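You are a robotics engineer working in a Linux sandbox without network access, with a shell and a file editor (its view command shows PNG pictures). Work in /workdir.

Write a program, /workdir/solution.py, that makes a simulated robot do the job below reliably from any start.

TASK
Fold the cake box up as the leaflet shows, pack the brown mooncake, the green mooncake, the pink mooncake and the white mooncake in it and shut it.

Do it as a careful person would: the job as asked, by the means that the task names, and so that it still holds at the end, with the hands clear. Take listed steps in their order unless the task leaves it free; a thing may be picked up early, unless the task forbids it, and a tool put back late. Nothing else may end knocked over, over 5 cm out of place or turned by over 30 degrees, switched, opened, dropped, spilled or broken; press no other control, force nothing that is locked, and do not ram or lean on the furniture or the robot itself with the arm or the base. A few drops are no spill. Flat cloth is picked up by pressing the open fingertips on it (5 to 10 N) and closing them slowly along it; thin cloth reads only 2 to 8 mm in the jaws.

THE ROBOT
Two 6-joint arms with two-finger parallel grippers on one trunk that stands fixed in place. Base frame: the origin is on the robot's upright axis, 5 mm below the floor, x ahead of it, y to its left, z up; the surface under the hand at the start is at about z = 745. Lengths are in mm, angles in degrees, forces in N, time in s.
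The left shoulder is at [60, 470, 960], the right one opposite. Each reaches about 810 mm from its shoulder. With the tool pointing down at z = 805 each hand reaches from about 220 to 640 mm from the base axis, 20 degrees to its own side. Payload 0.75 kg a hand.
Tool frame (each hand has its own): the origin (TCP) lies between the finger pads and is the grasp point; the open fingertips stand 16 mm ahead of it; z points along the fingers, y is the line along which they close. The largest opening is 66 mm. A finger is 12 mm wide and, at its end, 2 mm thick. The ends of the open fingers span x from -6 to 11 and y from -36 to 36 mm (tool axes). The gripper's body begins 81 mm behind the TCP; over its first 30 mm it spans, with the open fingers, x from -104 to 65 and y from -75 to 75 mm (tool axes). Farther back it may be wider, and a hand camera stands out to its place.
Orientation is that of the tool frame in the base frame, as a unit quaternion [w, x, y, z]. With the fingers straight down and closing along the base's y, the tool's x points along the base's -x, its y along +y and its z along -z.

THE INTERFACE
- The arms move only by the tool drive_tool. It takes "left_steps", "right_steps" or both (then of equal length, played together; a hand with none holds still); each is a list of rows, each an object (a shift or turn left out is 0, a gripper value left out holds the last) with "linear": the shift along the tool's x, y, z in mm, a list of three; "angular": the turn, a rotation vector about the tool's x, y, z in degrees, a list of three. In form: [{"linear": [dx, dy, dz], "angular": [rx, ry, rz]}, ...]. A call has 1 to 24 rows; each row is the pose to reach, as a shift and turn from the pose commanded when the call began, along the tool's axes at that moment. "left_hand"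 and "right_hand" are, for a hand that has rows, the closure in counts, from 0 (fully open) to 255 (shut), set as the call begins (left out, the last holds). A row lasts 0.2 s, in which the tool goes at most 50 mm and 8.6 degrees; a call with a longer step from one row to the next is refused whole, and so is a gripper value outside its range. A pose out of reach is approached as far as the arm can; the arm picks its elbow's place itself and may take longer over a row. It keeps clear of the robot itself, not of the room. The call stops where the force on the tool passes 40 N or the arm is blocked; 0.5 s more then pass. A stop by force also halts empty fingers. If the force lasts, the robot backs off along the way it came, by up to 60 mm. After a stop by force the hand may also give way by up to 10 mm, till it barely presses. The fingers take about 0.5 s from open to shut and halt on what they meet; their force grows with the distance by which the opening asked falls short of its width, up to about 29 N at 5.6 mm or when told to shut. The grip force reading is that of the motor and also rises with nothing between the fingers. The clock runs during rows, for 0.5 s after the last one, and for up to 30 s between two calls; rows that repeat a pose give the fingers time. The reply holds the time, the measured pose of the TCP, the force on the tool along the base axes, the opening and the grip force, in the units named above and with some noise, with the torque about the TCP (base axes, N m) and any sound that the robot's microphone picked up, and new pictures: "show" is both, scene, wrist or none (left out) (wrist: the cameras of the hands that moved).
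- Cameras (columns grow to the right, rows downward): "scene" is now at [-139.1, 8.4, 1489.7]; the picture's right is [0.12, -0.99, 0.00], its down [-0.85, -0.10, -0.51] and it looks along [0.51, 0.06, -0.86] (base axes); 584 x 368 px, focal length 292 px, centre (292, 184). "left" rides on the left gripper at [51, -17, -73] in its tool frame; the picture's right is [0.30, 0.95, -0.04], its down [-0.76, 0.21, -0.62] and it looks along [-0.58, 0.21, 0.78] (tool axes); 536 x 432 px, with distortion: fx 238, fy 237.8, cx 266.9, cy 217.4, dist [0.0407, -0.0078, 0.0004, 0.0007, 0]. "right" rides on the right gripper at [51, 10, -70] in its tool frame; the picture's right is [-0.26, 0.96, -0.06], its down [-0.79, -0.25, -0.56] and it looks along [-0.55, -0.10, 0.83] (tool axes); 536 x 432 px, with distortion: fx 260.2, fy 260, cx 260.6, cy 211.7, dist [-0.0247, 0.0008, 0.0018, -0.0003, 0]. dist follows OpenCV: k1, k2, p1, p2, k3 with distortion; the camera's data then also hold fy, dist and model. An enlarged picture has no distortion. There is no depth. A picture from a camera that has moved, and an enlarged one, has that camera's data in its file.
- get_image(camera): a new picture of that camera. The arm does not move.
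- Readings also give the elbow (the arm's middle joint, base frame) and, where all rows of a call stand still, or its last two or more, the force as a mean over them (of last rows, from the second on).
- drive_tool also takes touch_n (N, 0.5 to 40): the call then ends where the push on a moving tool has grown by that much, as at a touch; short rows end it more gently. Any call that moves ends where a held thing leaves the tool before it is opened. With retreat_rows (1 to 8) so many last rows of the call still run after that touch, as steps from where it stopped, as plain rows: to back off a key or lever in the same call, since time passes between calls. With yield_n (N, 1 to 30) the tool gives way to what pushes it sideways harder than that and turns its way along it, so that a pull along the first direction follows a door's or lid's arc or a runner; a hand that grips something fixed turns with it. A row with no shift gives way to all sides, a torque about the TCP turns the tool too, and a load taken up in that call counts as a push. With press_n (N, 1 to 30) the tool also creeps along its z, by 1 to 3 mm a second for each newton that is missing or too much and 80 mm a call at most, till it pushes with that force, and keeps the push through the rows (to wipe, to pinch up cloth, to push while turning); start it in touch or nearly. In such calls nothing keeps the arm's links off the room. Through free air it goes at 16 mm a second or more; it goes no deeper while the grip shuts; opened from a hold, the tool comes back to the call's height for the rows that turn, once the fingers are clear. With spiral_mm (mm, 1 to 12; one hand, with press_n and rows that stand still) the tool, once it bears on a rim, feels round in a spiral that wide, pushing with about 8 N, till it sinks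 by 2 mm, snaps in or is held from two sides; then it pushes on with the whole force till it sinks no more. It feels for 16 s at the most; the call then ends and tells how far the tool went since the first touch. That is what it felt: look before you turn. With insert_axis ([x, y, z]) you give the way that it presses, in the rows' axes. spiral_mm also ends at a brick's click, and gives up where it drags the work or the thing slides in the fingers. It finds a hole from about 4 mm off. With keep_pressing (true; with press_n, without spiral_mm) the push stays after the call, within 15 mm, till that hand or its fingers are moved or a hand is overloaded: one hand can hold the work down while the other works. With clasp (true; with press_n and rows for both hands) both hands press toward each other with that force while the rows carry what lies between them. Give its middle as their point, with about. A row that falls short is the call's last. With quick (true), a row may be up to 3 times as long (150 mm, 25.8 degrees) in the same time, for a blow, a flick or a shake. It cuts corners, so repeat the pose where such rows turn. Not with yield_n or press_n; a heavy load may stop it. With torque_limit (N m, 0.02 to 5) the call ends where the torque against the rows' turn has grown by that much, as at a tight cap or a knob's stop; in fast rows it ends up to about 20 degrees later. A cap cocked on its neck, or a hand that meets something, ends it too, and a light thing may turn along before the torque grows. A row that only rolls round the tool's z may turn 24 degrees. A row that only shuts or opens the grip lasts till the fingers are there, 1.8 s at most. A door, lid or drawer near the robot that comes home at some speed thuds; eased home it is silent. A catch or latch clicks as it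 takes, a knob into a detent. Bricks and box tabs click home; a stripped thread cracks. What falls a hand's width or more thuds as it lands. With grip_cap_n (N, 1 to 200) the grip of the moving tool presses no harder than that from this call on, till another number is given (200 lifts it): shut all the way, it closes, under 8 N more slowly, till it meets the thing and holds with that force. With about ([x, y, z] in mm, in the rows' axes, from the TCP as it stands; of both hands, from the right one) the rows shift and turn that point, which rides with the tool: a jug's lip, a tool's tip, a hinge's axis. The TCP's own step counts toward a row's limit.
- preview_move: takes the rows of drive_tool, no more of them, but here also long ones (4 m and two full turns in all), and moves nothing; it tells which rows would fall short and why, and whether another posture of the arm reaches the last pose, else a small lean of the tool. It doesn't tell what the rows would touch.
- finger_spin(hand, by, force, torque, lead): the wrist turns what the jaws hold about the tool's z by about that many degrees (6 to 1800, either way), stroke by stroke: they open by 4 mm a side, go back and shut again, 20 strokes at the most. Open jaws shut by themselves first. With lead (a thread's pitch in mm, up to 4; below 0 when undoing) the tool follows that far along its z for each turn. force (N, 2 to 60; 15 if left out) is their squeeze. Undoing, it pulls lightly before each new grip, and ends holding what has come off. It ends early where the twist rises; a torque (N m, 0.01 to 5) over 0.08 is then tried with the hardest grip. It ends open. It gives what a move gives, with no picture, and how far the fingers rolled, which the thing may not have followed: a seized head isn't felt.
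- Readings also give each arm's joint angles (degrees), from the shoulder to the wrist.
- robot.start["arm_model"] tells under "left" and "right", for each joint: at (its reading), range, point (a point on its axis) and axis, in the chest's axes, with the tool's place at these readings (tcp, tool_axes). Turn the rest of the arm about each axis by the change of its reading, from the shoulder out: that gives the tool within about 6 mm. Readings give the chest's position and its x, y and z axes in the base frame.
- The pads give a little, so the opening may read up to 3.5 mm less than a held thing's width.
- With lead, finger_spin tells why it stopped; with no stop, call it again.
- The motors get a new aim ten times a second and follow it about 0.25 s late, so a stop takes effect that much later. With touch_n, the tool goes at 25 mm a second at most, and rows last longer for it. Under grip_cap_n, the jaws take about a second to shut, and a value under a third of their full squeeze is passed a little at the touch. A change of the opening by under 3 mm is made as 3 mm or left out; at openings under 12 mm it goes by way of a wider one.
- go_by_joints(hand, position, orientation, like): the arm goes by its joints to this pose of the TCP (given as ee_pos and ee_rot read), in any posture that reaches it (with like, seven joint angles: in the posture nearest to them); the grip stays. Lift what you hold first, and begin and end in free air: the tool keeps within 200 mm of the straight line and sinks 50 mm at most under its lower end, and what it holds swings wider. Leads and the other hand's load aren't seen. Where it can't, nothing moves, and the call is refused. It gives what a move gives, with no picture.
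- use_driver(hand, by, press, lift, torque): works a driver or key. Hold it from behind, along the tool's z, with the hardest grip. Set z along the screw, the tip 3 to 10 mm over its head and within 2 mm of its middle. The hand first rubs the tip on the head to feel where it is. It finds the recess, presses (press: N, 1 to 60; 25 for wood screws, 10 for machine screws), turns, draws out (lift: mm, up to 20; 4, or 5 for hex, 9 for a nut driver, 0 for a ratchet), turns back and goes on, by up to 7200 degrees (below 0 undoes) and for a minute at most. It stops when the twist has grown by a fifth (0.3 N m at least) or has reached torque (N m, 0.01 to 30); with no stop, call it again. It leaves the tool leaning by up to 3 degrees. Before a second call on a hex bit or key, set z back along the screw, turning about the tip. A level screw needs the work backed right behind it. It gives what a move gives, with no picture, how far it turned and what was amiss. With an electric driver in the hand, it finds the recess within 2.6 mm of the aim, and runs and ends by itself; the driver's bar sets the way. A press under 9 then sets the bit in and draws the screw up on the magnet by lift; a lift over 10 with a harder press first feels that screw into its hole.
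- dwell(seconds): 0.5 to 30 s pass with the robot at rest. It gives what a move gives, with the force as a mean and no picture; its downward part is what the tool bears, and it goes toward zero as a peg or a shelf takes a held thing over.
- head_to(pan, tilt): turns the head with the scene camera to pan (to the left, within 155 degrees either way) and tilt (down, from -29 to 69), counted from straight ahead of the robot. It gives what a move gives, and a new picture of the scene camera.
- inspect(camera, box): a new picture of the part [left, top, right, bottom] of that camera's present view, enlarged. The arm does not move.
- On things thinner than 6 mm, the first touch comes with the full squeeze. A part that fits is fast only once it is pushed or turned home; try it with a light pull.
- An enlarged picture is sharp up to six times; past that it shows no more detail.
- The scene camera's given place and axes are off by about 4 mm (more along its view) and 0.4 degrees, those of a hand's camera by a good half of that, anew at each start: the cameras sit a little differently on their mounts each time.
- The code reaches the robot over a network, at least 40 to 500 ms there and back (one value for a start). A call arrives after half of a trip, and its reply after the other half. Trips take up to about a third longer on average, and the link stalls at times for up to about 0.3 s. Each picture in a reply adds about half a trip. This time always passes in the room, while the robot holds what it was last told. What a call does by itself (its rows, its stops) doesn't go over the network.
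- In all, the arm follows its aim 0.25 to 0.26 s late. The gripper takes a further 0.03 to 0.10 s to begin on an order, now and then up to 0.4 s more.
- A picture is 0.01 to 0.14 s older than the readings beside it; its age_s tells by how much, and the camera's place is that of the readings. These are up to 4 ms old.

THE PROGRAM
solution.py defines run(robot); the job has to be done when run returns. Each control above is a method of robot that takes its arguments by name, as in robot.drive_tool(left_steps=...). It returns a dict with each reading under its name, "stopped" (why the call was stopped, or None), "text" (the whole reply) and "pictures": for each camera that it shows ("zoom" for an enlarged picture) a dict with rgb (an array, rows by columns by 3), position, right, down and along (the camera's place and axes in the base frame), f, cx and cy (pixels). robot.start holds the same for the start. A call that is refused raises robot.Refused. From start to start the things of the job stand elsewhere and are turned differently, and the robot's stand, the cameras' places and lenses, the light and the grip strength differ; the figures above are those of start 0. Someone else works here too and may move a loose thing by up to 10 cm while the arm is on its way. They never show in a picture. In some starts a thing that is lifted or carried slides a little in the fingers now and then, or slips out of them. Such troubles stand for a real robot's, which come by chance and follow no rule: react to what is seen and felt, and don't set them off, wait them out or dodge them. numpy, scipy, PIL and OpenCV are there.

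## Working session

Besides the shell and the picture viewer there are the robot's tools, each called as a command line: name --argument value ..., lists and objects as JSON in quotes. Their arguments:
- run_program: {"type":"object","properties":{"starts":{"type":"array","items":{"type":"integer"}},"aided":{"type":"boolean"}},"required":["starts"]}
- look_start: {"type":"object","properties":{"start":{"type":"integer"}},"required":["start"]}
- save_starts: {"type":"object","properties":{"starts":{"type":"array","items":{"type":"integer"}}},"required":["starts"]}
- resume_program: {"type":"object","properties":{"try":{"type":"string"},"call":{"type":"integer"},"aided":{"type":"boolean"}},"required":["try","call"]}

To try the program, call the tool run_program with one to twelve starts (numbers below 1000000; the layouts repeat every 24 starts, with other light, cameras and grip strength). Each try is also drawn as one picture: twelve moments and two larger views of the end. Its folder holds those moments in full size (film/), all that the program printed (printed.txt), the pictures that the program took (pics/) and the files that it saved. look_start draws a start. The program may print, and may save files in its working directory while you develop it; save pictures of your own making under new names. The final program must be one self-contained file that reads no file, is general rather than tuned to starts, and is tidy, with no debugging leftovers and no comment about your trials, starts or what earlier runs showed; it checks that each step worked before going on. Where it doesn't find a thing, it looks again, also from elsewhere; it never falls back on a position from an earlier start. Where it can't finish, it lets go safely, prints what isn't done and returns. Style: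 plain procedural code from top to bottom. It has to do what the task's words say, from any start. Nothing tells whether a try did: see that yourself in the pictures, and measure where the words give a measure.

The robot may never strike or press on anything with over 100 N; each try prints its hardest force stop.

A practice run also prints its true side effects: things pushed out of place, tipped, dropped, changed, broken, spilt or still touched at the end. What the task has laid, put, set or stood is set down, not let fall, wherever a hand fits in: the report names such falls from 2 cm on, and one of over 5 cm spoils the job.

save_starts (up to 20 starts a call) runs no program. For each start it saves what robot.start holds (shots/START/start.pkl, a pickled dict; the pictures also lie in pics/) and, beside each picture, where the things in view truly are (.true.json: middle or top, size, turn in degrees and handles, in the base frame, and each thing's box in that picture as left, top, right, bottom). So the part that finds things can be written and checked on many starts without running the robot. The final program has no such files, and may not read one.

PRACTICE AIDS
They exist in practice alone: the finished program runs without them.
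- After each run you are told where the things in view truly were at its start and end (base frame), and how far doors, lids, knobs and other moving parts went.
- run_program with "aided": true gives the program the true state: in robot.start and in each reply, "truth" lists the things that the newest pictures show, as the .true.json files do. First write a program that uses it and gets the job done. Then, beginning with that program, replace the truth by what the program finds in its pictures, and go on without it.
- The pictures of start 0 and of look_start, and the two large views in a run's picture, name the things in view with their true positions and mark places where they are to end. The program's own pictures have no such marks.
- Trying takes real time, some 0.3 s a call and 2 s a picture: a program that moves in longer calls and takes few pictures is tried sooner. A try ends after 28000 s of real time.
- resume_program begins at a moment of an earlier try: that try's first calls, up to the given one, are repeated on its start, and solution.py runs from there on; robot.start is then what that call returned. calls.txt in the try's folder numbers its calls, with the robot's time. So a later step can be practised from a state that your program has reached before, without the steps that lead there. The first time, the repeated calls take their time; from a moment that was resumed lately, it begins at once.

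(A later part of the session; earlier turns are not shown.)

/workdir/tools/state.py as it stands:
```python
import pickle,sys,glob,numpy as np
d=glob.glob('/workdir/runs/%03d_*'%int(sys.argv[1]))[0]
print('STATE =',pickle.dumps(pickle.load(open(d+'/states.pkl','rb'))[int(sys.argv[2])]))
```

```bash
cd /workdir && cat dev/lib1.py dev/lib2.py
```

```text
TIP = pose(np.eye(3), [2.5, 0, 16])
OFFS = {416: ([-0.72, -0.14, 0.02, 1.65, 0.66, 3.93], [-0.23, -0.36, 0.03, 0.82, 0.44, 1.11], (416.3, 22.2, 752.2), 14.15),
        433: ([0.51, 0.34, -0.38, -1.91, 0.54, 0.38], [0.75, 0.18, -0.14, -1.66, -0.21, -4.45], (433.4, 75.6, 743.8), 19.97)}
OFF = {}
KP = np.array([65, 255, 240, 78, 37, 10.4])
SHORT = {'left side': 'LS', 'right side': 'RS', 'left front ear': 'LF', 'right front ear': 'RF', 'left back ear': 'LB', 'right back ear': 'RB', 'front wall': 'FW', 'wall top': 'WT',
         'inner wall': 'IW', 'back wall': 'BW', 'lid': 'LID', 'left lid wing': 'LW', 'right lid wing': 'RW', 'lid flap': 'FL'}


def tool(az, tilt, roll):
    return rot(Z, az) @ rot(Y, -tilt) @ DOWN @ rot(Z, roll)


def quat(R):
    x, y, z, w = Rot.from_matrix(R).as_quat()
    return [w, x, y, z]


def read_q(h):
    r = S['last']
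    q = joints(r, h)
    return ik(h, pose(between(read_pose(r, h), fk(h, q)[0], .5)[:3, :3], r[h + '_ee_pos']))[0]


def tip(h):
    return fk(h, read_q(h) + OFF[h])[0] @ TIP


def band(h, q):
    T, el, wr = fk(h, q)
    u = rot(Z, -SIDE[h] * q[0])[:, 0]
    e, f, t = (el - [60, 470 * SIDE[h], 0]) @ u, (wr - el) @ u, (T[:3, 3] - wr) @ u
    return (np.array([-.31, -.05 + .0013 * e + .0007 * f, .08, -.1, -.05 + .0015 * t, -.28]),
            np.array([.31, .2 + .005 * e + .0026 * f + .001 * t, .62 + .0013 * f, .1, .18 + .0015 * t, .22]))


def jac(h, q):
    p = (fk(h, q)[0] @ TIP)[:3, 3]
    return np.stack([((fk(h, q + e * .01)[0] @ TIP)[:3, 3] - p) / np.radians(.01) / 1000 for e in np.eye(6)], 1)


def load(h):
    q = read_q(h)
    e = q - ik(h, S['cmd'][h])[0]
    return e - np.clip(e, *band(h, q))


def felt(h):
    q = read_q(h)
    w = np.array([.15, 2.5, 1.5, .3, .15, 1])
    return np.linalg.lstsq(jac(h, q).T / w[:, None], np.radians(load(h)) * KP / w, rcond=None)[0]


def sync(h, lift=0):
    T = read_pose(S['last'], h)
    T[2, 3] += lift
    r = S['robot'].go_by_joints(hand=h, position=T[:3, 3].tolist(), orientation=quat(T[:3, :3]))
    S['cmd'][h] = T
    note(r, 'sync')


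def setup(robot, key=None):
    begin(robot)
    l, r, c, yaw = OFFS[key or int(S['truth']['cake box']['centre'][0])]
    OFF.update(left=np.array(l), right=np.array(r))
    S['B'] = pose(rot(Z, yaw), c)
    for h in HANDS:
        sync(h, 10)


def boxpose():
    b = S['truth']['cake box']
    return pose(rot(Z, b['yaw']), [b['centre'][0], b['centre'][1], S['B'][2, 3]])


def report(tag):
    r = S['last']
    b = S['truth']['cake box']
    s = f"{S['n']:3d} {tag:8s} " + ' '.join(f"{v}{S['truth'][k]['now']:.0f}" + ('' if S['truth'][k]['n'] == S['n'] else '?') for k, v in SHORT.items() if k in S['truth'] and abs(S['truth'][k]['now']) > .5)
    f = lambda v, n=1: ','.join(f'{x:.{n}f}' for x in v)
    s += f" | box {f(at(np.linalg.inv(S['B']), b['centre']), 0)} y{b['yaw']:.0f} t{b['tilt']}"
    for h in HANDS:
        p = at(np.linalg.inv(S['B']), tip(h)[:3, 3])
        if p[2] < 200 and h in S.get('moved', HANDS):
            s += f" | {h[0]} {f(p)} e {f((tip(h)[:3, 3] - S['want'][h][:3, 3]) @ S['B'][:3, :3])} g{r[h + '_finger_gap']:.0f}/{r[h + '_grip_force']:.0f} F {f(felt(h) @ S['B'][:3, :3])}"
    snd = [l for l in r['text'].split('\n') if 'sound' in l or 'heard' in l or 'click' in l or 'thud' in l]
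    with open('report.txt', 'a') as f:
        print(s, *snd, file=f)


def go(left=None, right=None, tag='', joint=False, look=False, mm=30, deg=6, keep=0, push={}, **kw):
    ways = {h: [S['B'] @ T for T in (w if isinstance(w, list) else [w])] for h, w in (("left", left), ("right", right)) if w is not None}
    S.setdefault('want', {})
    S['moved'] = list(ways) + [h for h in HANDS if kw.get(h[0] + 'gap') is not None]
    n = max([len(w) for w in ways.values()] + [0])
    ways = {h: [tip(h)] + w + [w[-1]] * (n - len(w)) for h, w in ways.items()}
    qs = {h: [] for h in ways}
    toq = lambda h, T: ik(h, T @ np.linalg.inv(TIP))[0] - OFF[h]
    for i in range(n):
        k = 1
        for h, w in ways.items():
            d, a = apart(w[i], w[i + 1])
            if joint:
                a = max(a, np.abs(toq(h, w[i]) - toq(h, w[i + 1])).max())
            k = max(k, int(np.ceil(d / mm)), int(np.ceil(a / deg)))
        for h, w in ways.items():
            for j in range(k):
                u = (j + 1) / k
                qs[h].append(toq(h, w[i]) * (1 - u) + toq(h, w[i + 1]) * u if joint else toq(h, between(w[i], w[i + 1], u)))
    a = {}
    old = S.setdefault('push', {h: np.zeros(3) for h in HANDS})
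    new = {h: S['B'][:3, :3] @ push.get(h, np.zeros(3)) for h in ways}
    ramp = int(np.ceil(max([np.linalg.norm(new[h] - old[h]) / 4 for h in ways] + [1])))
    for h in ways:
        qs[h] += [qs[h][-1]] * (ramp - len(qs[h]))
        S['want'][h] = ways[h][-1]
        for T in ways[h][1:]:
            q, d = ik(h, T @ np.linalg.inv(TIP))
            if d > 600 or abs(q[5]) > 172 or abs(q[3]) > 172 or q[4] > 124 or q[4] < 15:
                print('  LIMIT', h, q, d)
                break
        q0 = read_q(h)
        lo, hi = band(h, q0)
        s = np.clip((hi - (q0 - ik(h, S['cmd'][h])[0])) / (hi - lo), 0, 1)
        extra = load(h) * keep
        a[h] = []
        for j, q in enumerate(qs[h]):
            s = np.clip(s + (q - q0) / .15, 0, 1)
            q0 = q
            lo, hi = band(h, q)
            ff = np.degrees(jac(h, q).T @ (old[h] + (new[h] - old[h]) * min(1, (j + 1) / ramp)) / KP)
            a[h].append(fk(h, q - (hi + np.clip(s + ff / .3, 0, 1) * (lo - hi)) - extra + ff)[0])
    old.update(new)
    r = move(tag=tag, **a, mm=48, deg=8.4, **kw)
    if r['stopped'] and 'left the tool' in r['stopped']:
        back = {h: np.linalg.inv(S['B']) @ S['want'][h] for h in HANDS if h in S['want']}
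        again = {h: old[h] @ S['B'][:3, :3] for h in HANDS}
        for h in HANDS:
            q = read_q(h)
            S['cmd'][h] = fk(h, q - np.mean(band(h, q), 0))[0]
            S['dirty' + h] = True
            old[h] = np.zeros(3)
        moved = S['moved']
        r = go(**back, mm=min(mm, 10), deg=deg, push=again, **kw)
        S['moved'] = moved
    elif r['stopped']:
        dump()
        raise RuntimeError('stopped')
    if look:
        zoom(at(S['B'], S.get('eye', [0, 0, 20])), S.get('wide', 230))
    if tag:
        report(tag)
    return r


def P(R, x, y, z, fy=0):
    return pose(R, np.array([x, y, z]) - fy * R[:, 1])


def peek(h, p, half, tag='peek'):
    cam = S['robot'].start['pictures'].get(h) or S['cam' + h]
    M = S.setdefault('M' + h, np.linalg.inv(read_pose(S['robot'].start, h)) @ cam_pose(cam))
    C = tip(h) @ np.linalg.inv(TIP) @ M
    W = at(S['B'], p)
    c = pixels(cam, C, W)
    w = max(36, half * cam['f'] / ((W - C[:3, 3]) @ C[:3, 2]))
    c = np.clip(c, [w, w * .8], [536 - w, 432 - w * .8])
    return note(S['robot'].inspect(camera=h, box=[int(v) for v in (c[0] - w, c[1] - w * .8, c[0] + w, c[1] + w * .8)]), tag)

PIV = {'left side': (-86.5, 0), 'right side': (86.5, 0), 'front wall': (0, -76.6), 'back wall': (0, 76.6)}


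def boxpose():
    T = S['truth']
    n = T['cake box']['n']
    a, b = [0j], [complex(*T['cake box']['centre'][:2])]
    piv = dict(PIV)
    if abs(T['back wall']['now']) < 3 and abs(T['lid']['now']) < 3:
        piv.update({'lid': (0, 127.5), 'lid flap': (0, 271)})
    for k, v in piv.items():
        if k in T and T[k]['n'] == n:
            a.append(complex(*v)); b.append(complex(*T[k]['pivot'][:2]))
    a, b = np.array(a), np.array(b)
    g = np.angle(((b - b.mean()) * np.conj(a - a.mean())).sum() + 3000 * np.exp(1j * np.radians(T['cake box']['yaw'])))
    o = b.mean() - a.mean() * np.exp(1j * g)
    return pose(rot(Z, np.degrees(g)), [o.real, o.imag, S['B'][2, 3]])


def yaw(B):
    return np.degrees(np.arctan2(B[1, 0], B[0, 0]))


def ang(n):
    return S['truth'][n]['now']


def gap(h):
    return S['last'][h + '_finger_gap']


def here(h):
    return np.linalg.inv(S['B']) @ tip(h)


def see(tag='see'):
    for h in HANDS:
        if S.get('dirty' + h) and here(h)[2, 3] > 60:
            sync(h, 10)
            S['dirty' + h] = False
    zoom(at(S['B'], S.get('eye', [0, 60, 20])), S.get('wide', 280), 'see')
    report(tag)
    S['B'] = boxpose()
    if 'push' in S: save()


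def wait(s, tag=''):
    note(S['robot'].dwell(seconds=s))
    if tag:
        report(tag)


def best_roll(h, R, p):
    return min([R, R @ rot(Z, 180)], key=lambda R: abs(ik(h, S['B'] @ pose(R, p))[0][5]))


def one(h):
    def G(T=None, g=None, push=None, **kw):
        if g is not None:
            kw[h[0] + 'gap'] = g
        if push is not None:
            kw['push'] = {h: np.array([0, 0, -push])}
        return go(**{h: T}, **kw)
    return G


def rise(h, z=90, **kw):
    T = here(h)
    if T[2, 3] < z - 5:
        T[2, 3] = z
        one(h)(T, **kw)


def park(h):
    rise(h, 120)
    s = SIDE[h]
    one(h)(np.linalg.inv(S['B']) @ pose(DOWN, [330, 520 * s, 960]), joint=True, mm=45, deg=8)


def drag(x, y, spot=(0, 40), h='left'):
    G = one(h)
    for k in range(3):
        d = np.r_[at(np.linalg.inv(S['B']), [x, y, 0])[:2], 0]
        if np.linalg.norm(d) < 8:
            return
        p = np.r_[spot, 0.]
        R = best_roll(h, DOWN, p)
        rise(h, g=66)
        G(pose(R, p + 90 * Z), joint=True, g=66)
        G(pose(R, p + 5 * Z), mm=20)
        G(pose(R, p - Z), mm=2, push=3)
        G(pose(R, p - Z + d + 6 * unit(d)), mm=10, push=6)
        T = here(h)
        G(T, push=3)
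        rise(h)
        see('dragged')


def recover(h):
    S['cmd'][h] = read_pose(S['last'], h)
    S['push'][h] = np.zeros(3)
    T = here(h)
    one(h)([T @ pose(np.eye(3), [0, 0, -6])], g=min(66, gap(h) + 6))
    one(h)([T @ pose(np.eye(3), [0, 0, -45])], g=min(66, gap(h) + 25))
    rise(h)
    sync(h, 10)


def flap(h, name, hinge, out, L, goal, most=158):
    G = one(h)
    H = np.array([*hinge, 0.])
    out = np.array([*out, 0.])
    ax = np.cross(out, Z)
    R0 = best_roll(h, axes(-Z, out), H)

    def Q(rho, a, g, z):
        M = rot(ax, rho)
        return pose(M @ R0, H - a * out + Z * (z + 1.7 * np.sin(np.radians(max(rho, 0)))) + M @ out * g / 2)

    def arc(r0, r1, a, g, z=-1):
        return [Q(u, a, g, z) for u in np.linspace(r0, r1, int(abs(r1 - r0) / 7) + 2)[1:]]

    def land(rho, a, g, clear, press):
        rise(h)
        G(Q(rho, a - clear, g, 80), joint=True, g=g, grip_cap_n=200, mm=45, deg=8)
        G([Q(rho, a - clear, g, 20), Q(rho, a, g, 5)], mm=20)
        G(Q(rho, a, g, -1), mm=2, push=1)
        if press:
            G(Q(rho, a, g, -1), push=press)

    def lift(th):
        flat = th < 10
        a = 6
        wide = min(66, a + L + 4)
        land(-2.2 * flat, a, wide, 0 if flat else 2, 16 if flat else 12)
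        for stage in range(5):
            g = gap(h)
            while g > 0 and gap(h) < g + 3:
                g = max(g - 9, 0)
                G(Q(-2.2 * flat, a, g + 4, -1), g=g, grip_cap_n=10, push=16 if flat else 12)
            g = gap(h)
            report('pinch')
            top = 42 if g > 12 else 35
            G([Q(u, a, g, -1) for u in (-1, 0, 1.5, 3.5)] + arc(3.5, top, a, g), g=max(0, g - 14), push=16 if flat else 14, deg=3.3, hold=7, tag='roll')
            done = gap(h) < g - 11 or gap(h) < 12
            g = gap(h)
            G(Q(top, a, g + 8, -1), g=min(66, g + 5), push=2)
            G(Q(top, a, min(wide, g + 16), -1), g=min(wide, g + 12), push=2)
            G(arc(top, 0, a, min(wide, g + 20)), g=min(wide, g + 20), push=2, deg=8.3, tag='back')
            flat = False
            if done:
                break
        G(Q(0, a, gap(h), 4))
        G(Q(0, a, gap(h), 90), g=66, mm=20)

    def overfold(th, top):
        a = min(50, 65 - L * np.cos(np.radians(th)))
        press = 12
        land(0, a, 66, 14, press)
        g = 66
        while g > a + 8:
            g = max(g - 9, a + 8)
            G(Q(3, a, g, -1), g=g, push=press)
        G(arc(3, 35, a, g), push=press, deg=5, tag='rolled')
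        n = np.array([np.sin(np.radians(top)), -np.cos(np.radians(top))])
        g1 = (1.5 + a * n[0] - 2.3 * n[1]) / np.sin(np.radians(top - 32))
        for g in np.linspace(g, g1 - 1.5, 5)[1:]:
            G(Q(35, a, g + 1.5, -1), g=g, push=press, tag='close')
        G(Q(32, a, gap(h), -1), push=press, tag=f'th{top:.0f}')
        wait(10, 'held')
        for g in np.linspace(gap(h), a + 12, 6)[1:]:
            G(Q(32, a, g + 3, -1), g=g, push=3)
        G(arc(32, 0, a, g, 3) + [Q(0, a, g, 90)], deg=8.3)

    top = None
    for k in range(8):
        th = ang(name)
        if th > goal - 3:
            return
        try:
            if th < 50:
                lift(th)
            else:
                top = most if top is None else top + (goal - th) * 1.3
                overfold(th, top)
        except RuntimeError:
            recover(h)
        see()


STATES = {}


def save():
    keep = {k: S[k] for k in ('cmd', 'B', 'truth', 'push', 'want', 'n')}
    keep['scene'] = {k: v for k, v in S['scene'].items() if k != 'rgb'}
    for h in HANDS:
        cam = S['robot'].start['pictures'].get(h)
        keep['cam' + h] = S.get('cam' + h) or {k: v for k, v in cam.items() if k != 'rgb'}
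        keep['M' + h] = S['M' + h] if 'M' + h in S else np.linalg.inv(read_pose(S['robot'].start, h)) @ cam_pose(cam)
    STATES[S['n']] = pickle.loads(pickle.dumps((keep, OFF)))
    pickle.dump(STATES, open('states.pkl', 'wb'))


def restore(robot):
    keep, off = pickle.loads(STATE)
    S.update(keep, robot=robot)
    OFF.update(off)
    S['log'] = [None] * (S['n'] + 1)
    wait(.5)
```

```bash
cd /workdir && cat dev/lib3.py; cat tools/mk.sh tools/rep.sh
```

```text
def radial(h, p, tilt, roll=0):
    d = at(S['B'], p) - [60, 470 * SIDE[h], 0]
    return S['B'][:3, :3].T @ tool(np.degrees(np.arctan2(d[1], d[0])), tilt, roll)


def hold(h, x, y, tilt=25, roll=0, press=14):
    G = one(h)
    p = np.array([x, y, 0.])
    R = radial(h, p, tilt, roll)
    dz = 6 * abs(R[2, 0]) + 2 * abs(R[2, 1])
    rise(h)
    G(pose(R, p + 90 * Z), joint=True, g=0, mm=45, deg=8)
    G(pose(R, p + (dz + 5) * Z), mm=20)
    G(pose(R, p + (dz - 1) * Z), mm=2, push=2)
    G(pose(R, p + (dz - 1) * Z), push=press, tag='hold')


def section(R, depth):
    lo = np.array([(x, y, 0) for x in (-6, 6) for y in (-2, 2)]) @ R.T
    hi = np.array([(x, y, -50) for x in (-24.5, 17.5) for y in (-24, 24)]) @ R.T
    return np.r_[lo, lo + (hi - lo) * ((depth - lo[:, 2]) / (hi[:, 2] - lo[:, 2]))[:, None]] * [1, 1, 0]


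def ear(h, name, sx, sy, tops, tilt=25, roll=0, z=30, r=38):
    G = one(h)
    for top in tops:
        H = np.array([86.5 * sx, 73.1 * sy, 0])
        R = radial(h, H, tilt, roll)
        P = section(R, 48 - z)

        def Q(e, off=0, up=0):
            e = np.radians(e)
            d = np.array([-sx * np.sin(e), sy * np.cos(e), 0])
            n = np.array([sx * np.cos(e), sy * np.sin(e), 0])
            return pose(R, H + (r - P[4:].mean(0) @ d) * d + (1.5 + off - (P @ n).min()) * n + (z + up) * Z)
        e0 = ang(name)
        rise(h)
        G(Q(e0, 10, 60), joint=True, g=0, mm=45, deg=8)
        G(Q(e0, 10), mm=20)
        es = np.linspace(e0, top, 13)
        for i in range(0, 12, 3):
            G([Q(e) for e in es[i + 1:i + 4]], mm=6, tag=f'e{es[i+3]:.0f}', look=True)
        wait(5, 'held')
        G([Q(e) for e in np.linspace(top, 65, 5)] + [Q(65, 0, 70)], mm=10)
        see()


def boxpts(x0, x1, y, z0, z1):
    g = np.meshgrid(np.linspace(x0, x1, int((x1 - x0) / 10) + 2), np.linspace(-y, y, int(y / 5) + 2), np.linspace(z0, z1, int((z1 - z0) / 10) + 2))
    return np.stack(g, -1).reshape(-1, 3)


def cloud(h):
    g = gap(h) / 2
    T, el, wr = fk(h, read_q(h))
    P = np.r_[boxpts(-4, 9, g + 2, 6, 16), boxpts(-15, 15, g + 14, -14, -10), boxpts(-28, 28, g + 26, -80, -40), boxpts(-32, 32, 75, -110, -81), boxpts(-32, 32, 35, -150, -110), boxpts(30, 65, 25, -95, -60), boxpts(-104, -30, 21, -140, -95), boxpts(-25, 25, 30, -225, -150)]
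    return np.r_[at(T, P), np.linspace(el, wr, 20)]


def clearance():
    from scipy.spatial import cKDTree
    return cKDTree(cloud('left')).query(cloud('right'))[0].min()


def ear(h, name, sx, sy, tops, z=33, r=38):
    G = one(h)
    for top in tops:
        H = np.array([86.5 * sx, 73.1 * sy, 0])
        lean = 40 * np.cos(np.radians(ang('left side' if sx < 0 else 'right side')))

        def Q(e, up=0):
            e = np.radians(e)
            d = np.array([-sx * np.sin(e), sy * np.cos(e), 0])
            return leaned(h, pose(axes(-Z, flip * np.cross(Z, d)), H + sx * lean * X + r * d + (z + up + 2 * np.sin(e)) * Z))
        best = []
        for flip in (1, -1):
            best.append(max(abs(ik(h, S['B'] @ Q(e))[0][5]) for e in range(-10, 160, 10)))
        flip = 1 if best[0] < best[1] else -1
        e0 = ang(name)
        rise(h)
        G(Q(e0, 50), joint=True, g=24, mm=45, deg=8)
        G(Q(e0), mm=15)
        G(g=0, grip_cap_n=12, hold=2, tag='grip')
        es = np.linspace(e0, top, 25)
        for i in range(0, 24, 6):
            G([Q(e) for e in es[i + 1:i + 7]], deg=8, tag=f'e{es[i+6]:.0f} {clearance():.0f}', look=True)
        wait(6, 'held')
        G([Q(e) for e in np.linspace(top, 95, 9)], g=12, deg=8)
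        G(Q(95, 60), g=24, mm=15)
        see()


def leaned(h, T, most=578):
    W = S['B'] @ T
    v = W[:3, 3] - [60, 470 * SIDE[h], 0]
    for a in np.arange(0, 60, .5):
        U = pose(rot(np.cross(v, Z), a) @ W[:3, :3], W[:3, 3])
        q, d = ik(h, U @ np.linalg.inv(TIP))
        if d < most and q[1] < 66:
            break
    return np.linalg.inv(S['B']) @ U


def slide(x, y, psi):
    for k in range(3):
        D = np.linalg.inv(S['B']) @ pose(rot(Z, psi), [x, y, S['B'][2, 3]])
        if np.linalg.norm(D[:3, 3]) < 8 and abs(yaw(D)) < 3:
            return
        spot = {'left': (0, 200), 'right': (0, -150)}
        hold('left', *spot['left'], 0, press=4)
        hold('right', *spot['right'], 25, press=4)
        T = {h: here(h) for h in HANDS}
        go(**{h: [pose(T[h][:3, :3], at(between(np.eye(4), D, u), T[h][:3, 3] - Z)) for u in np.linspace(0, 1, 9)[1:]] for h in HANDS}, mm=8, push={h: -4 * Z + 2 * unit(at(D, T[h][:3, 3]) - T[h][:3, 3]) for h in HANDS})
        go(**{h: here(h) for h in HANDS})
        for h in HANDS:
            rise(h)
        see('slid')


def front():
    h = 'right'
    G = one(h)
    H = np.array([22, -76.6, -1.5])
    R0 = best_roll(h, axes(-Z, -Y), H)

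    def Q(o, z, rho, g):
        M = rot(-X, rho)
        return pose(M @ R0, H - o * Y + z * Z + M @ Y * g / 2)
    rise(h)
    G(Q(105, 70, -50, 66), joint=True, g=66, mm=45, deg=8, grip_cap_n=200)
    G(Q(100, 8, -50, 66), mm=20)
    G(Q(75, 1.5, -50, 66), mm=8)
    G(Q(52, 1, -50, 66), mm=4, tag='in', look=True)
    A = lambda a, r: (r * np.cos(np.radians(a)) + 1.5 * np.sin(np.radians(a)), r * np.sin(np.radians(a)))
    G([Q(*A(a, r), -50, 66) for a, r in ((10, 49), (25, 47), (45, 46))], mm=6, tag='a45', look=True)
    G([Q(*A(a, 45), r, 66) for a, r in ((60, -52), (75, -54), (88, -55))], mm=6, tag='a90', look=True, keep=1)
    for k in range(2):
        G(Q(1.5, 44, -55, 66), keep=1, hold=3, tag='settle', look=True)
    see()
    roll()


def roll():
    h = 'right'
    G = one(h)
    H = np.array([22, -76.6, -1.5])
    R0 = best_roll(h, axes(-Z, -Y), H)

    def Q(o, z, rho, g):
        M = rot(-X, rho)
        return pose(M @ R0, H - o * Y + z * Z + M @ Y * g / 2)
    G(Q(1.5, 30, -55, 66), mm=4, tag='down', look=True)
    for o, z, rho, g in ((2, 32, -52, 52), (3, 32, -45, 48), (5, 30, -30, 46), (6, 27, -15, 42), (6, 24, -8, 35), (5, 22, -5, 28), (3, 20, -2, 19), (2, 20, 0, 11)):
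        G(Q(o, z, rho, g), g=g, mm=5, deg=4, tag=f'g{g} {clearance():.0f}', look=True, push=3 * (g < 50))
    rise('left')
    see()
    top()


def top():
    h = 'left'
    G = one(h)
    p = np.array([-65, -71, 51.])
    R = rot(-X, 5) @ rot(Y, -25) @ tool(-90, 0, 0)
    print(ik(h, S['B'] @ pose(R, p)))
    G(pose(here(h)[:3, :3], [-60, 120, 120]), joint=True, g=0, mm=45, deg=8)
    G([pose(R, [-80, 120, 120]), pose(R, p + [-20, 0, 40])], joint=True, g=0, mm=45, deg=8)
    G(pose(R, p + 12 * Z), mm=15, tag=f'over {clearance():.0f}', look=True)
    G(pose(R, p + 2 * Z), mm=3, push=2)
    one('right')(g=0, grip_cap_n=8, hold=3, tag='squeeze', look=True)
    for f in (6, 10, 14, 18, 22):
        G(pose(R, p + 2 * Z), mm=3, push=f, tag=f'f{f} {gap("right"):.1f}', look=True)
    wait(3, 'held')
    one('right')(g=20, hold=3, tag='open', look=True)
    wait(3, 'held')
    G(pose(R, p + 12 * Z), mm=15, tag='up', look=True)
    G(pose(R, p + [-20, 0, 70]))
    one('right')(g=30, hold=3, tag='open', look=True)
    see()


def brace():
    h = 'right'
    G = one(h)
    p = np.array([30, -78., 50])
    R = rot(-X, -55) @ best_roll(h, axes(-Z, -Y), p)
    G(pose(R, p + [0, -25, 50]), joint=True, g=11, mm=45, deg=8, grip_cap_n=200)
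    G([pose(R, p + [0, -15, 2]), pose(R, p + [0, -1, 2])], mm=10, tag='touch', look=True)
    G([pose(R, p + [0, 5, 2])], mm=2, tag='over', look=True)
    G([pose(R, p + [0, 5, -3])], mm=2, tag='brace', push=8, look=True)


def lidpose(b, l):
    return pose(rot(X, b), [0, 76.6, -1.5]) @ pose(rot(X, l), [0, 50.9, 0])


def flappose(b, l, f):
    return lidpose(b, l) @ pose(rot(X, f), [0, 143.5, 0])


def lid1():
    h = 'left'
    G = one(h)
    f = ang('lid flap')
    R0 = best_roll(h, axes(-Z, Y), [0, 270, 20])
    Q = lambda t, up=0: flappose(.62 * t, .38 * t, f) @ pose(rot(X, -88) @ R0, [0, 22 + up, 0])
    G(Q(0, 50), joint=True, g=20, mm=45, deg=8)
    G(Q(0), mm=15)
    G(g=0, grip_cap_n=15, hold=2, tag='grip')
    for t in (25, 50, 75):
        G([Q(u) for u in np.linspace(t - 25, t, 5)[1:]], tag=f't{t} {clearance():.0f}', look=True)
    wait(4, 'held')
    G([Q(u) for u in np.linspace(75, 33, 6)[1:]], tag='back', look=True)
    G(g=24, hold=2, grip_cap_n=200)
    G(Q(33, 50))
    see()


def lid2():
    h = 'left'
    G = one(h)
    R = tool(-75, 50, 0)
    b, l = ang('back wall'), ang('lid')
    Q = lambda b, l, r, d=0: pose(R, at(lidpose(b, l), [-20, r, -1.5 - d]))
    G([pose(R, [-20, 290, 190])], joint=True, g=0, mm=45, deg=8)
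    G([Q(b, l, 175, 30), Q(b, l, 125, 25)], mm=15, tag='under', look=True)
    for b, l, r, d in ((38, 15, 115, 12), (55, 18, 100, 4), (75, 22, 85, 3), (89, 30, 80, 3), (89, 45, 80, 3), (89, 60, 80, 2)):
        G(Q(b, l, r, d), mm=8, tag=f'{b},{l} {clearance():.0f}', look=True)
    T = here('right')
    one('right')([pose(T[:3, :3], T[:3, 3] + [0, -5, 8]), pose(T[:3, :3], T[:3, 3] + [0, -60, 40])], mm=10)
    see()


def lid3():
    h = 'right'
    G, L = one('right'), one('left')
    b, l, f = ang('back wall'), ang('lid'), ang('lid flap')
    R0 = best_roll(h, axes(-Z, -Y), [20, -70, 50])

    def Q(b, l, f, d=0, rho=None):
        A, C = at(lidpose(b, l), [20, 122, -2]), at(flappose(b, l, f), [20, 23, -1.5])
        g = np.linalg.norm(A - C)
        M = rot(X, np.degrees(np.arctan2(A[2] - C[2], A[1] - C[1])) if rho is None else rho)
        return pose(M @ R0, A - M @ Y * g / 2 + d * Z), g
    T, g = Q(b, l, f, 30)
    G(pose(T[:3, :3], T[:3, 3] - 60 * Y), joint=True, g=g, mm=45, deg=8)
    G([T, Q(b, l + 2, f + 5)[0]], mm=8, tag=f'on {clearance():.0f}', look=True)
    R = tool(-75, 45, 0)
    T = here('left')
    L([pose(R, T[:3, 3] + [0, 25, 10]), pose(R, [10, 100, 80]), pose(R, [20, 95, 40])], mm=20)
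    L(pose(R, [20, 83, 40]), mm=4, tag='behind', look=True)
    see()
    for b, l, f in ((89, 63, 75), (88, 64, 90), (88, 66, 106), (88, 70, 108), (88, 74, 108), (88, 78, 106)):
        T, g = Q(b, l, f)
        F = (f - 55) / 40
        go(left=pose(R, [20, 83, 40]), right=T, rgap=g, push={'right': F * Y - .5 * Z, 'left': -F * Y}, mm=4, deg=4, tag=f'{b},{l},{f}', look=True)
    G([Q(b, l, f, 0, r)[0] for r in (30, 15, 0)], push=.5, deg=5, tag='off', look=True)
    G(Q(90, 90, f, 0, -5)[0], mm=5, push=1, tag='down', look=True)
    G(Q(90, 90, f, 0, -5)[0], push=10, tag='press', look=True)
    wait(8, 'held')
    rise('right')
    see()
cd /workdir; cat dev/lib0.py dev/vis0.py dev/lib1.py dev/lib2.py dev/lib3.py dev/$1.py > solution.py
if [ -n "$2" ]; then python3 tools/state.py $2 $3 >> solution.py; fi
cd /workdir; d=$(ls -d runs/* | tail -1); echo $d; tail -n ${1:-100} $d/report.txt | cut -c1-${2:-220}
```

```bash
cd /workdir && for e in e2 e11 e14 e15 e16 e18 e19 e20; do echo "== $e"; cat dev/$e.py; done; cat /tmp/c2.py; cat tools/mont.py tools/state.py tools/lg.py
```

```text
== e2

def tool(az, tilt, roll):
    return rot(Z, az) @ rot(Y, -tilt) @ DOWN @ rot(Z, roll)

def run(robot):
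    begin(robot)
    head_at([400,0,800])
    move(left=pose(DOWN,[300,450,1000]),right=pose(DOWN,[300,-450,1000]),hold=1,show='scene')
    b=S['truth']['cake box'];B=pose(rot(Z,b['yaw']),b['centre'])
    zoom((B@[0,60,0,1])[:3],290)
    rng=np.random.default_rng(1)
    for h in HANDS:
        s=SIDE[h];n=0
        while n<26:
            p=B[:3,3]+[rng.uniform(-130,100),rng.uniform(-130,130)+s*60,rng.uniform(70,180)]
            R=rot(np.r_[rng.normal(size=2),0],rng.uniform(0,35))@tool(-s*50,10,rng.uniform(-160,160))
            T=pose(R,p);q,d=ik(h,T)
            c=(T@[50,0,-72,1])[:3];a=R@[-.57,.15*s,.8]
            hit=c+a*(B[2,3]-c[2])/a[2]
            if d>595 or abs(q[5])>165 or abs(q[3])>80 or q[4]>120 or a[2]>-.55 or np.linalg.norm(hit-B[:3,3])>130: continue
            n+=1
            q0=ik(h,S['cmd'][h])[0]
            way=[fk(h,q0+(q-q0)*u)[0] for u in np.linspace(0,1,6)[1:]]
            move(**{h:way},hold=1,show='wrist',tag='cal')
        for g in (40,20,0,66):
            move(**{h[0]+'gap':g},hold=3,show='wrist',tag='fing')
        q0=ik(h,S['cmd'][h])[0];q=ik(h,pose(DOWN,[300,450*s,1000]))[0]
        move(**{h:[fk(h,q0+(q-q0)*u)[0] for u in np.linspace(0,1,6)[1:]]})
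    dump()
== e11

def run(robot):
    setup(robot)
    head_at([400,170,800])
    see()
    drag(390,140)
    flap('left','left side',(-86.5,0),(-1,0),51.5,[155])
    save()
    return
    flap('left','right side',(86.5,0),(1,0),51.5,[165])
    drag(400,100,(0,0))
    save()
== e14

def run(robot):
    restore(robot)
    slide(390,5,0)
    hold('left',20,180,10)
    ear('right','left front ear',-1,-1,[140])
    ear('right','right front ear',1,-1,[150])
    hold('right',20,-165,15)
    ear('left','left back ear',-1,1,[150])
    ear('left','right back ear',1,1,[155])
    dump()
== e15

def run(robot):
    restore(robot)
    S['eye']=[0,-60,30];S['wide']=170
    park('left')
    flap('right','inner wall',(0,-127.5),(0,-1),56,25)
    hold('left',0,35,30)
    see()
    front()
    dump()
== e16

def run(robot):
    restore(robot)
    S['eye']=[0,-60,30];S['wide']=170
    hold('left',-15,25,15,-130)
    see()
    front()
    dump()
== e18

def run(robot):
    restore(robot)
    park('right')
    park('left')
    head_at([390,120,745])
    S['eye']=[0,150,10];S['wide']=240
    see()
    flap('left','left lid wing',(-82.1,214),(-1,0),43.2,90,most=150)
    flap('left','right lid wing',(82.1,214),(1,0),43.2,90,most=150)
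    flap('left','lid flap',(0,271),(0,1),42,96,most=158)
    park('left')
    see()
    dump()
== e19

def run(robot):
    restore(robot)
    S['eye']=[0,80,50];S['wide']=240
    brace()
    lid1()
    lid2()
    lid3()
    one('left')(pose(here('left')[:3,:3],[0,130,100]));park('left');park('right');see();wait(30)
    see()
    dump()
== e20

def run(robot):
    restore(robot)
    S['eye']=[0,80,50];S['wide']=240
    lid3()
    one('left')(pose(here('left')[:3,:3],[0,130,100]));park('left');park('right');see();wait(30)
    see()
    dump()
exec(open('/workdir/dev/lib0.py').read());exec(open('/workdir/dev/vis0.py').read())
from scipy.optimize import least_squares
np.set_printoptions(precision=2)
D=pickle.load(open('/tmp/D.pkl','rb'))
def untw(T): return np.r_[T[:3,3],np.degrees(Rot.from_matrix(T[:3,:3]).as_rotvec())]
def grav(h,q):
    def U(q):
        T,el,wr=fk(h,q)
        return (0.8*(el[2]*.7)+0.75*(el[2]+wr[2])/2+.7*at(T,[-12,0,-120])[2])*9.81e-3
    return np.array([-(U(q+e*.1)-U(q))/np.radians(.1) for e in np.eye(6)])
for (st,h),V in D.items():
    M0=V[0]['M']@twist(np.mean([untw(np.linalg.inv(V[0]['M'])@v['M']) for v in V],0))
    for v in V:
        v['qm']=ik(h,v['Cm']@np.linalg.inv(M0))[0]*.5+.5*ik(h,v['T'])[0]
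        v['W']=np.linalg.cholesky(np.linalg.inv(v['cov']+np.diag([.3]*3+[.1]*3)**2)).T
        v['g']=grav(h,v['qm']);v['e']=ik(h,v['cmd'])[0]-v['qm']
    for mode in (0,1,2):
        def pred(x,v):
            dq=x[:6]
            if mode>=1: dq=dq+x[12:18]*v['g']
            if mode>=2: dq=dq+x[18:24]*np.tanh(v['e']/.15)
            return fk(h,v['qm']+dq)[0]@M0@twist(x[6:12])
        def f(x):
            return np.concatenate([v['W']@untw(np.linalg.inv(v['C'])@pred(x,v)) for v in V]+[x/np.r_[[2]*6,[2]*3,[.25]*3,[.5]*6,[.3]*6]])
        s=least_squares(f,np.zeros(24),loss='soft_l1')
        tip=at(np.linalg.inv(M0),[2.5,0,16])
        E=np.array([at(pred(s.x,v),tip)-at(v['C'],tip) for v in V])
        print(st,h,mode,round(s.cost),'tip rms',E.std(0),'max',np.abs(E).max(0),'\n    ',s.x[:6],s.x[6:12],s.x[12:18],s.x[18:])
    G=np.array([v['g'] for v in V]);Ee=np.array([v['e'] for v in V])
    print('   sag',[np.polyfit(G[:,j],Ee[:,j],1).round(2).tolist() for j in range(1,6)],Ee.std(0))
import sys
from PIL import Image, ImageDraw
import os
def mont(files,out,cols=3,scale=1.0):
    ims=[Image.open(f).convert('RGB') for f in files]
    w=int(max(i.width for i in ims)*scale);h=int(max(i.height for i in ims)*scale)
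    W=Image.new('RGB',(w*min(cols,len(ims)),h*((len(ims)+cols-1)//cols)))
    for k,(i,f) in enumerate(zip(ims,files)):
        i=i.resize((int(i.width*scale),int(i.height*scale)),Image.LANCZOS)
        d=ImageDraw.Draw(i);t='/'.join(f.split('/')[-3:]).replace('/pics','').replace('.png','').replace('runs/','');d.rectangle((0,0,6*len(t)+4,12),fill=0);d.text((2,0),t,fill=(255,255,0))
        W.paste(i,(w*(k%cols),h*(k//cols)))
    W.save(out)
if __name__=='__main__':
    mont(sys.argv[3:],'/tmp/a.png',int(sys.argv[1]),float(sys.argv[2]))
import pickle,sys,glob,numpy as np
d=glob.glob('/workdir/runs/%03d_*'%int(sys.argv[1]))[0]
print('STATE =',pickle.dumps(pickle.load(open(d+'/states.pkl','rb'))[int(sys.argv[2])]))
import pickle,sys,glob,numpy as np
for f in ('lib0','vis0','lib1'): exec(open(f'/workdir/dev/{f}.py').read())
d=glob.glob(f'/workdir/runs/{int(sys.argv[1]):03d}_*')[0]
L=pickle.load(open(d+'/log.pkl','rb'))
for l in L[int(sys.argv[2]):int(sys.argv[3])+1]:
    r=l['r']
    T={t['name'].replace('cake box ',''):t for t in r.get('truth') or []}
    print(l['n'],l['tag'],r.get('t'),*[(r[h+'_ee_pos'],r[h+'_finger_gap'],r[h+'_grip_force'],r[h+'_force']) for h in (sys.argv[4:] or ['left']) if 't' in r],T.get('cake box',{}).get('centre'),{v:T[k]['now'] for k,v in SHORT.items() if k in T and abs(T[k]['now'])>.6})
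```

```bash
cd /workdir && python3 tools/mont.py 4 0.8 $(for i in 0 1 2 3 4 5 6 7 8 9 10 11; do echo shots/$i/pics/000_scene.png; done) && cp /tmp/a.png /tmp/m1.png && python3 tools/mont.py 4 0.8 $(for i in 12 13 14 15 16 17 18 19 20 21 22 23; do echo shots/$i/pics/000_scene.png; done) && cp /tmp/a.png /tmp/m2.png; cat shots/0/pics/000_scene.true.json | head -c 5000
```

```text
{"time_s": 0.0, "things": [{"name": "cake box", "centre": [538.0, 267.0, 747.0], "size": [173.0, 153.0, 3.0], "yaw": -20.0, "tilt": 0, "foot_top_z": [745.0, 748.0], "box": [209, 98, 274, 147]}, {"name": "brown mooncake", "centre": [522.0, -210.0, 759.0], "size": [48.0, 48.0, 28.0], "yaw": -67.0, "tilt": 0, "foot_top_z": [745.0, 773.0], "box": [376, 126, 393, 142]}, {"name": "cake box inside", "top": [538.0, 269.0, 748.0], "size": [146.0, 116.0], "yaw": -20.0}, {"name": "green mooncake", "centre": [382.0, 49.0, 759.0], "size": [48.0, 48.0, 28.0], "yaw": -173.0, "tilt": 0, "foot_top_z": [745.0, 773.0], "box": [293, 154, 309, 170]}, {"name": "pink mooncake", "centre": [393.0, -256.0, 759.0], "size": [48.0, 48.0, 28.0], "yaw": -83.0, "tilt": 0, "foot_top_z": [745.0, 773.0], "box": [393, 160, 411, 177]}, {"name": "white mooncake", "centre": [564.0, 18.0, 759.0], "size": [48.0, 48.0, 28.0], "yaw": 136.0, "tilt": 0, "foot_top_z": [745.0, 773.0], "box": [308, 111, 323, 126]}, {"name": "cake box left front ear", "centre": [397.0, 210.0, 747.0], "handles": [[399.0, 185.0, 747.0]], "moves": "turns", "axis": [-0.94, 0.34, 0.0], "pivot": [406.0, 237.0, 747.0], "now": -0.0, "shut_open": [90.0, 0.0], "box": [239, 147, 263, 162]}, {"name": "cake box inner wall", "centre": [483.0, 117.0, 747.0], "handles": [[477.0, 101.0, 747.0]], "moves": "turns", "axis": [-0.94, 0.34, 0.0], "pivot": [491.0, 141.0, 747.0], "now":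 -0.0, "shut_open": [90.0, 0.0], "box": [264, 117, 301, 157]}, {"name": "cake box wall top", "centre": [492.0, 144.0, 747.0], "moves": "turns", "axis": [-0.94, 0.34, 0.0], "pivot": [494.0, 148.0, 747.0], "now": -0.0, "shut_open": [90.0, 0.0], "box": [262, 117, 288, 152]}, {"name": "cake box left side", "centre": [432.0, 306.0, 747.0], "moves": "turns", "axis": [0.34, 0.94, 0.0], "pivot": [456.0, 297.0, 747.0], "now": -0.0, "shut_open": [90.0, 0.0], "box": [201, 130, 247, 158]}, {"name": "cake box front wall", "centre": [502.0, 171.0, 747.0], "moves": "turns", "axis": [-0.94, 0.34, 0.0], "pivot": [511.0, 195.0, 747.0], "now": -0.0, "shut_open": [90.0, 0.0], "box": [248, 111, 287, 153]}, {"name": "cake box left back ear", "centre": [467.0, 401.0, 747.0], "handles": [[485.0, 419.0, 747.0]], "moves": "turns", "axis": [0.94, -0.34, 0.0], "pivot": [457.0, 375.0, 747.0], "now": 0.0, "shut_open": [90.0, 0.0], "box": [188, 125, 209, 141]}, {"name": "cake box right front ear", "centre": [607.0, 132.0, 747.0], "handles": [[596.0, 113.0, 747.0]], "moves": "turns", "axis": [-0.94, 0.34, 0.0], "pivot": [618.0, 160.0, 747.0], "now": -0.0, "shut_open": [90.0, 0.0], "box": [274, 102, 293, 116]}]}
```

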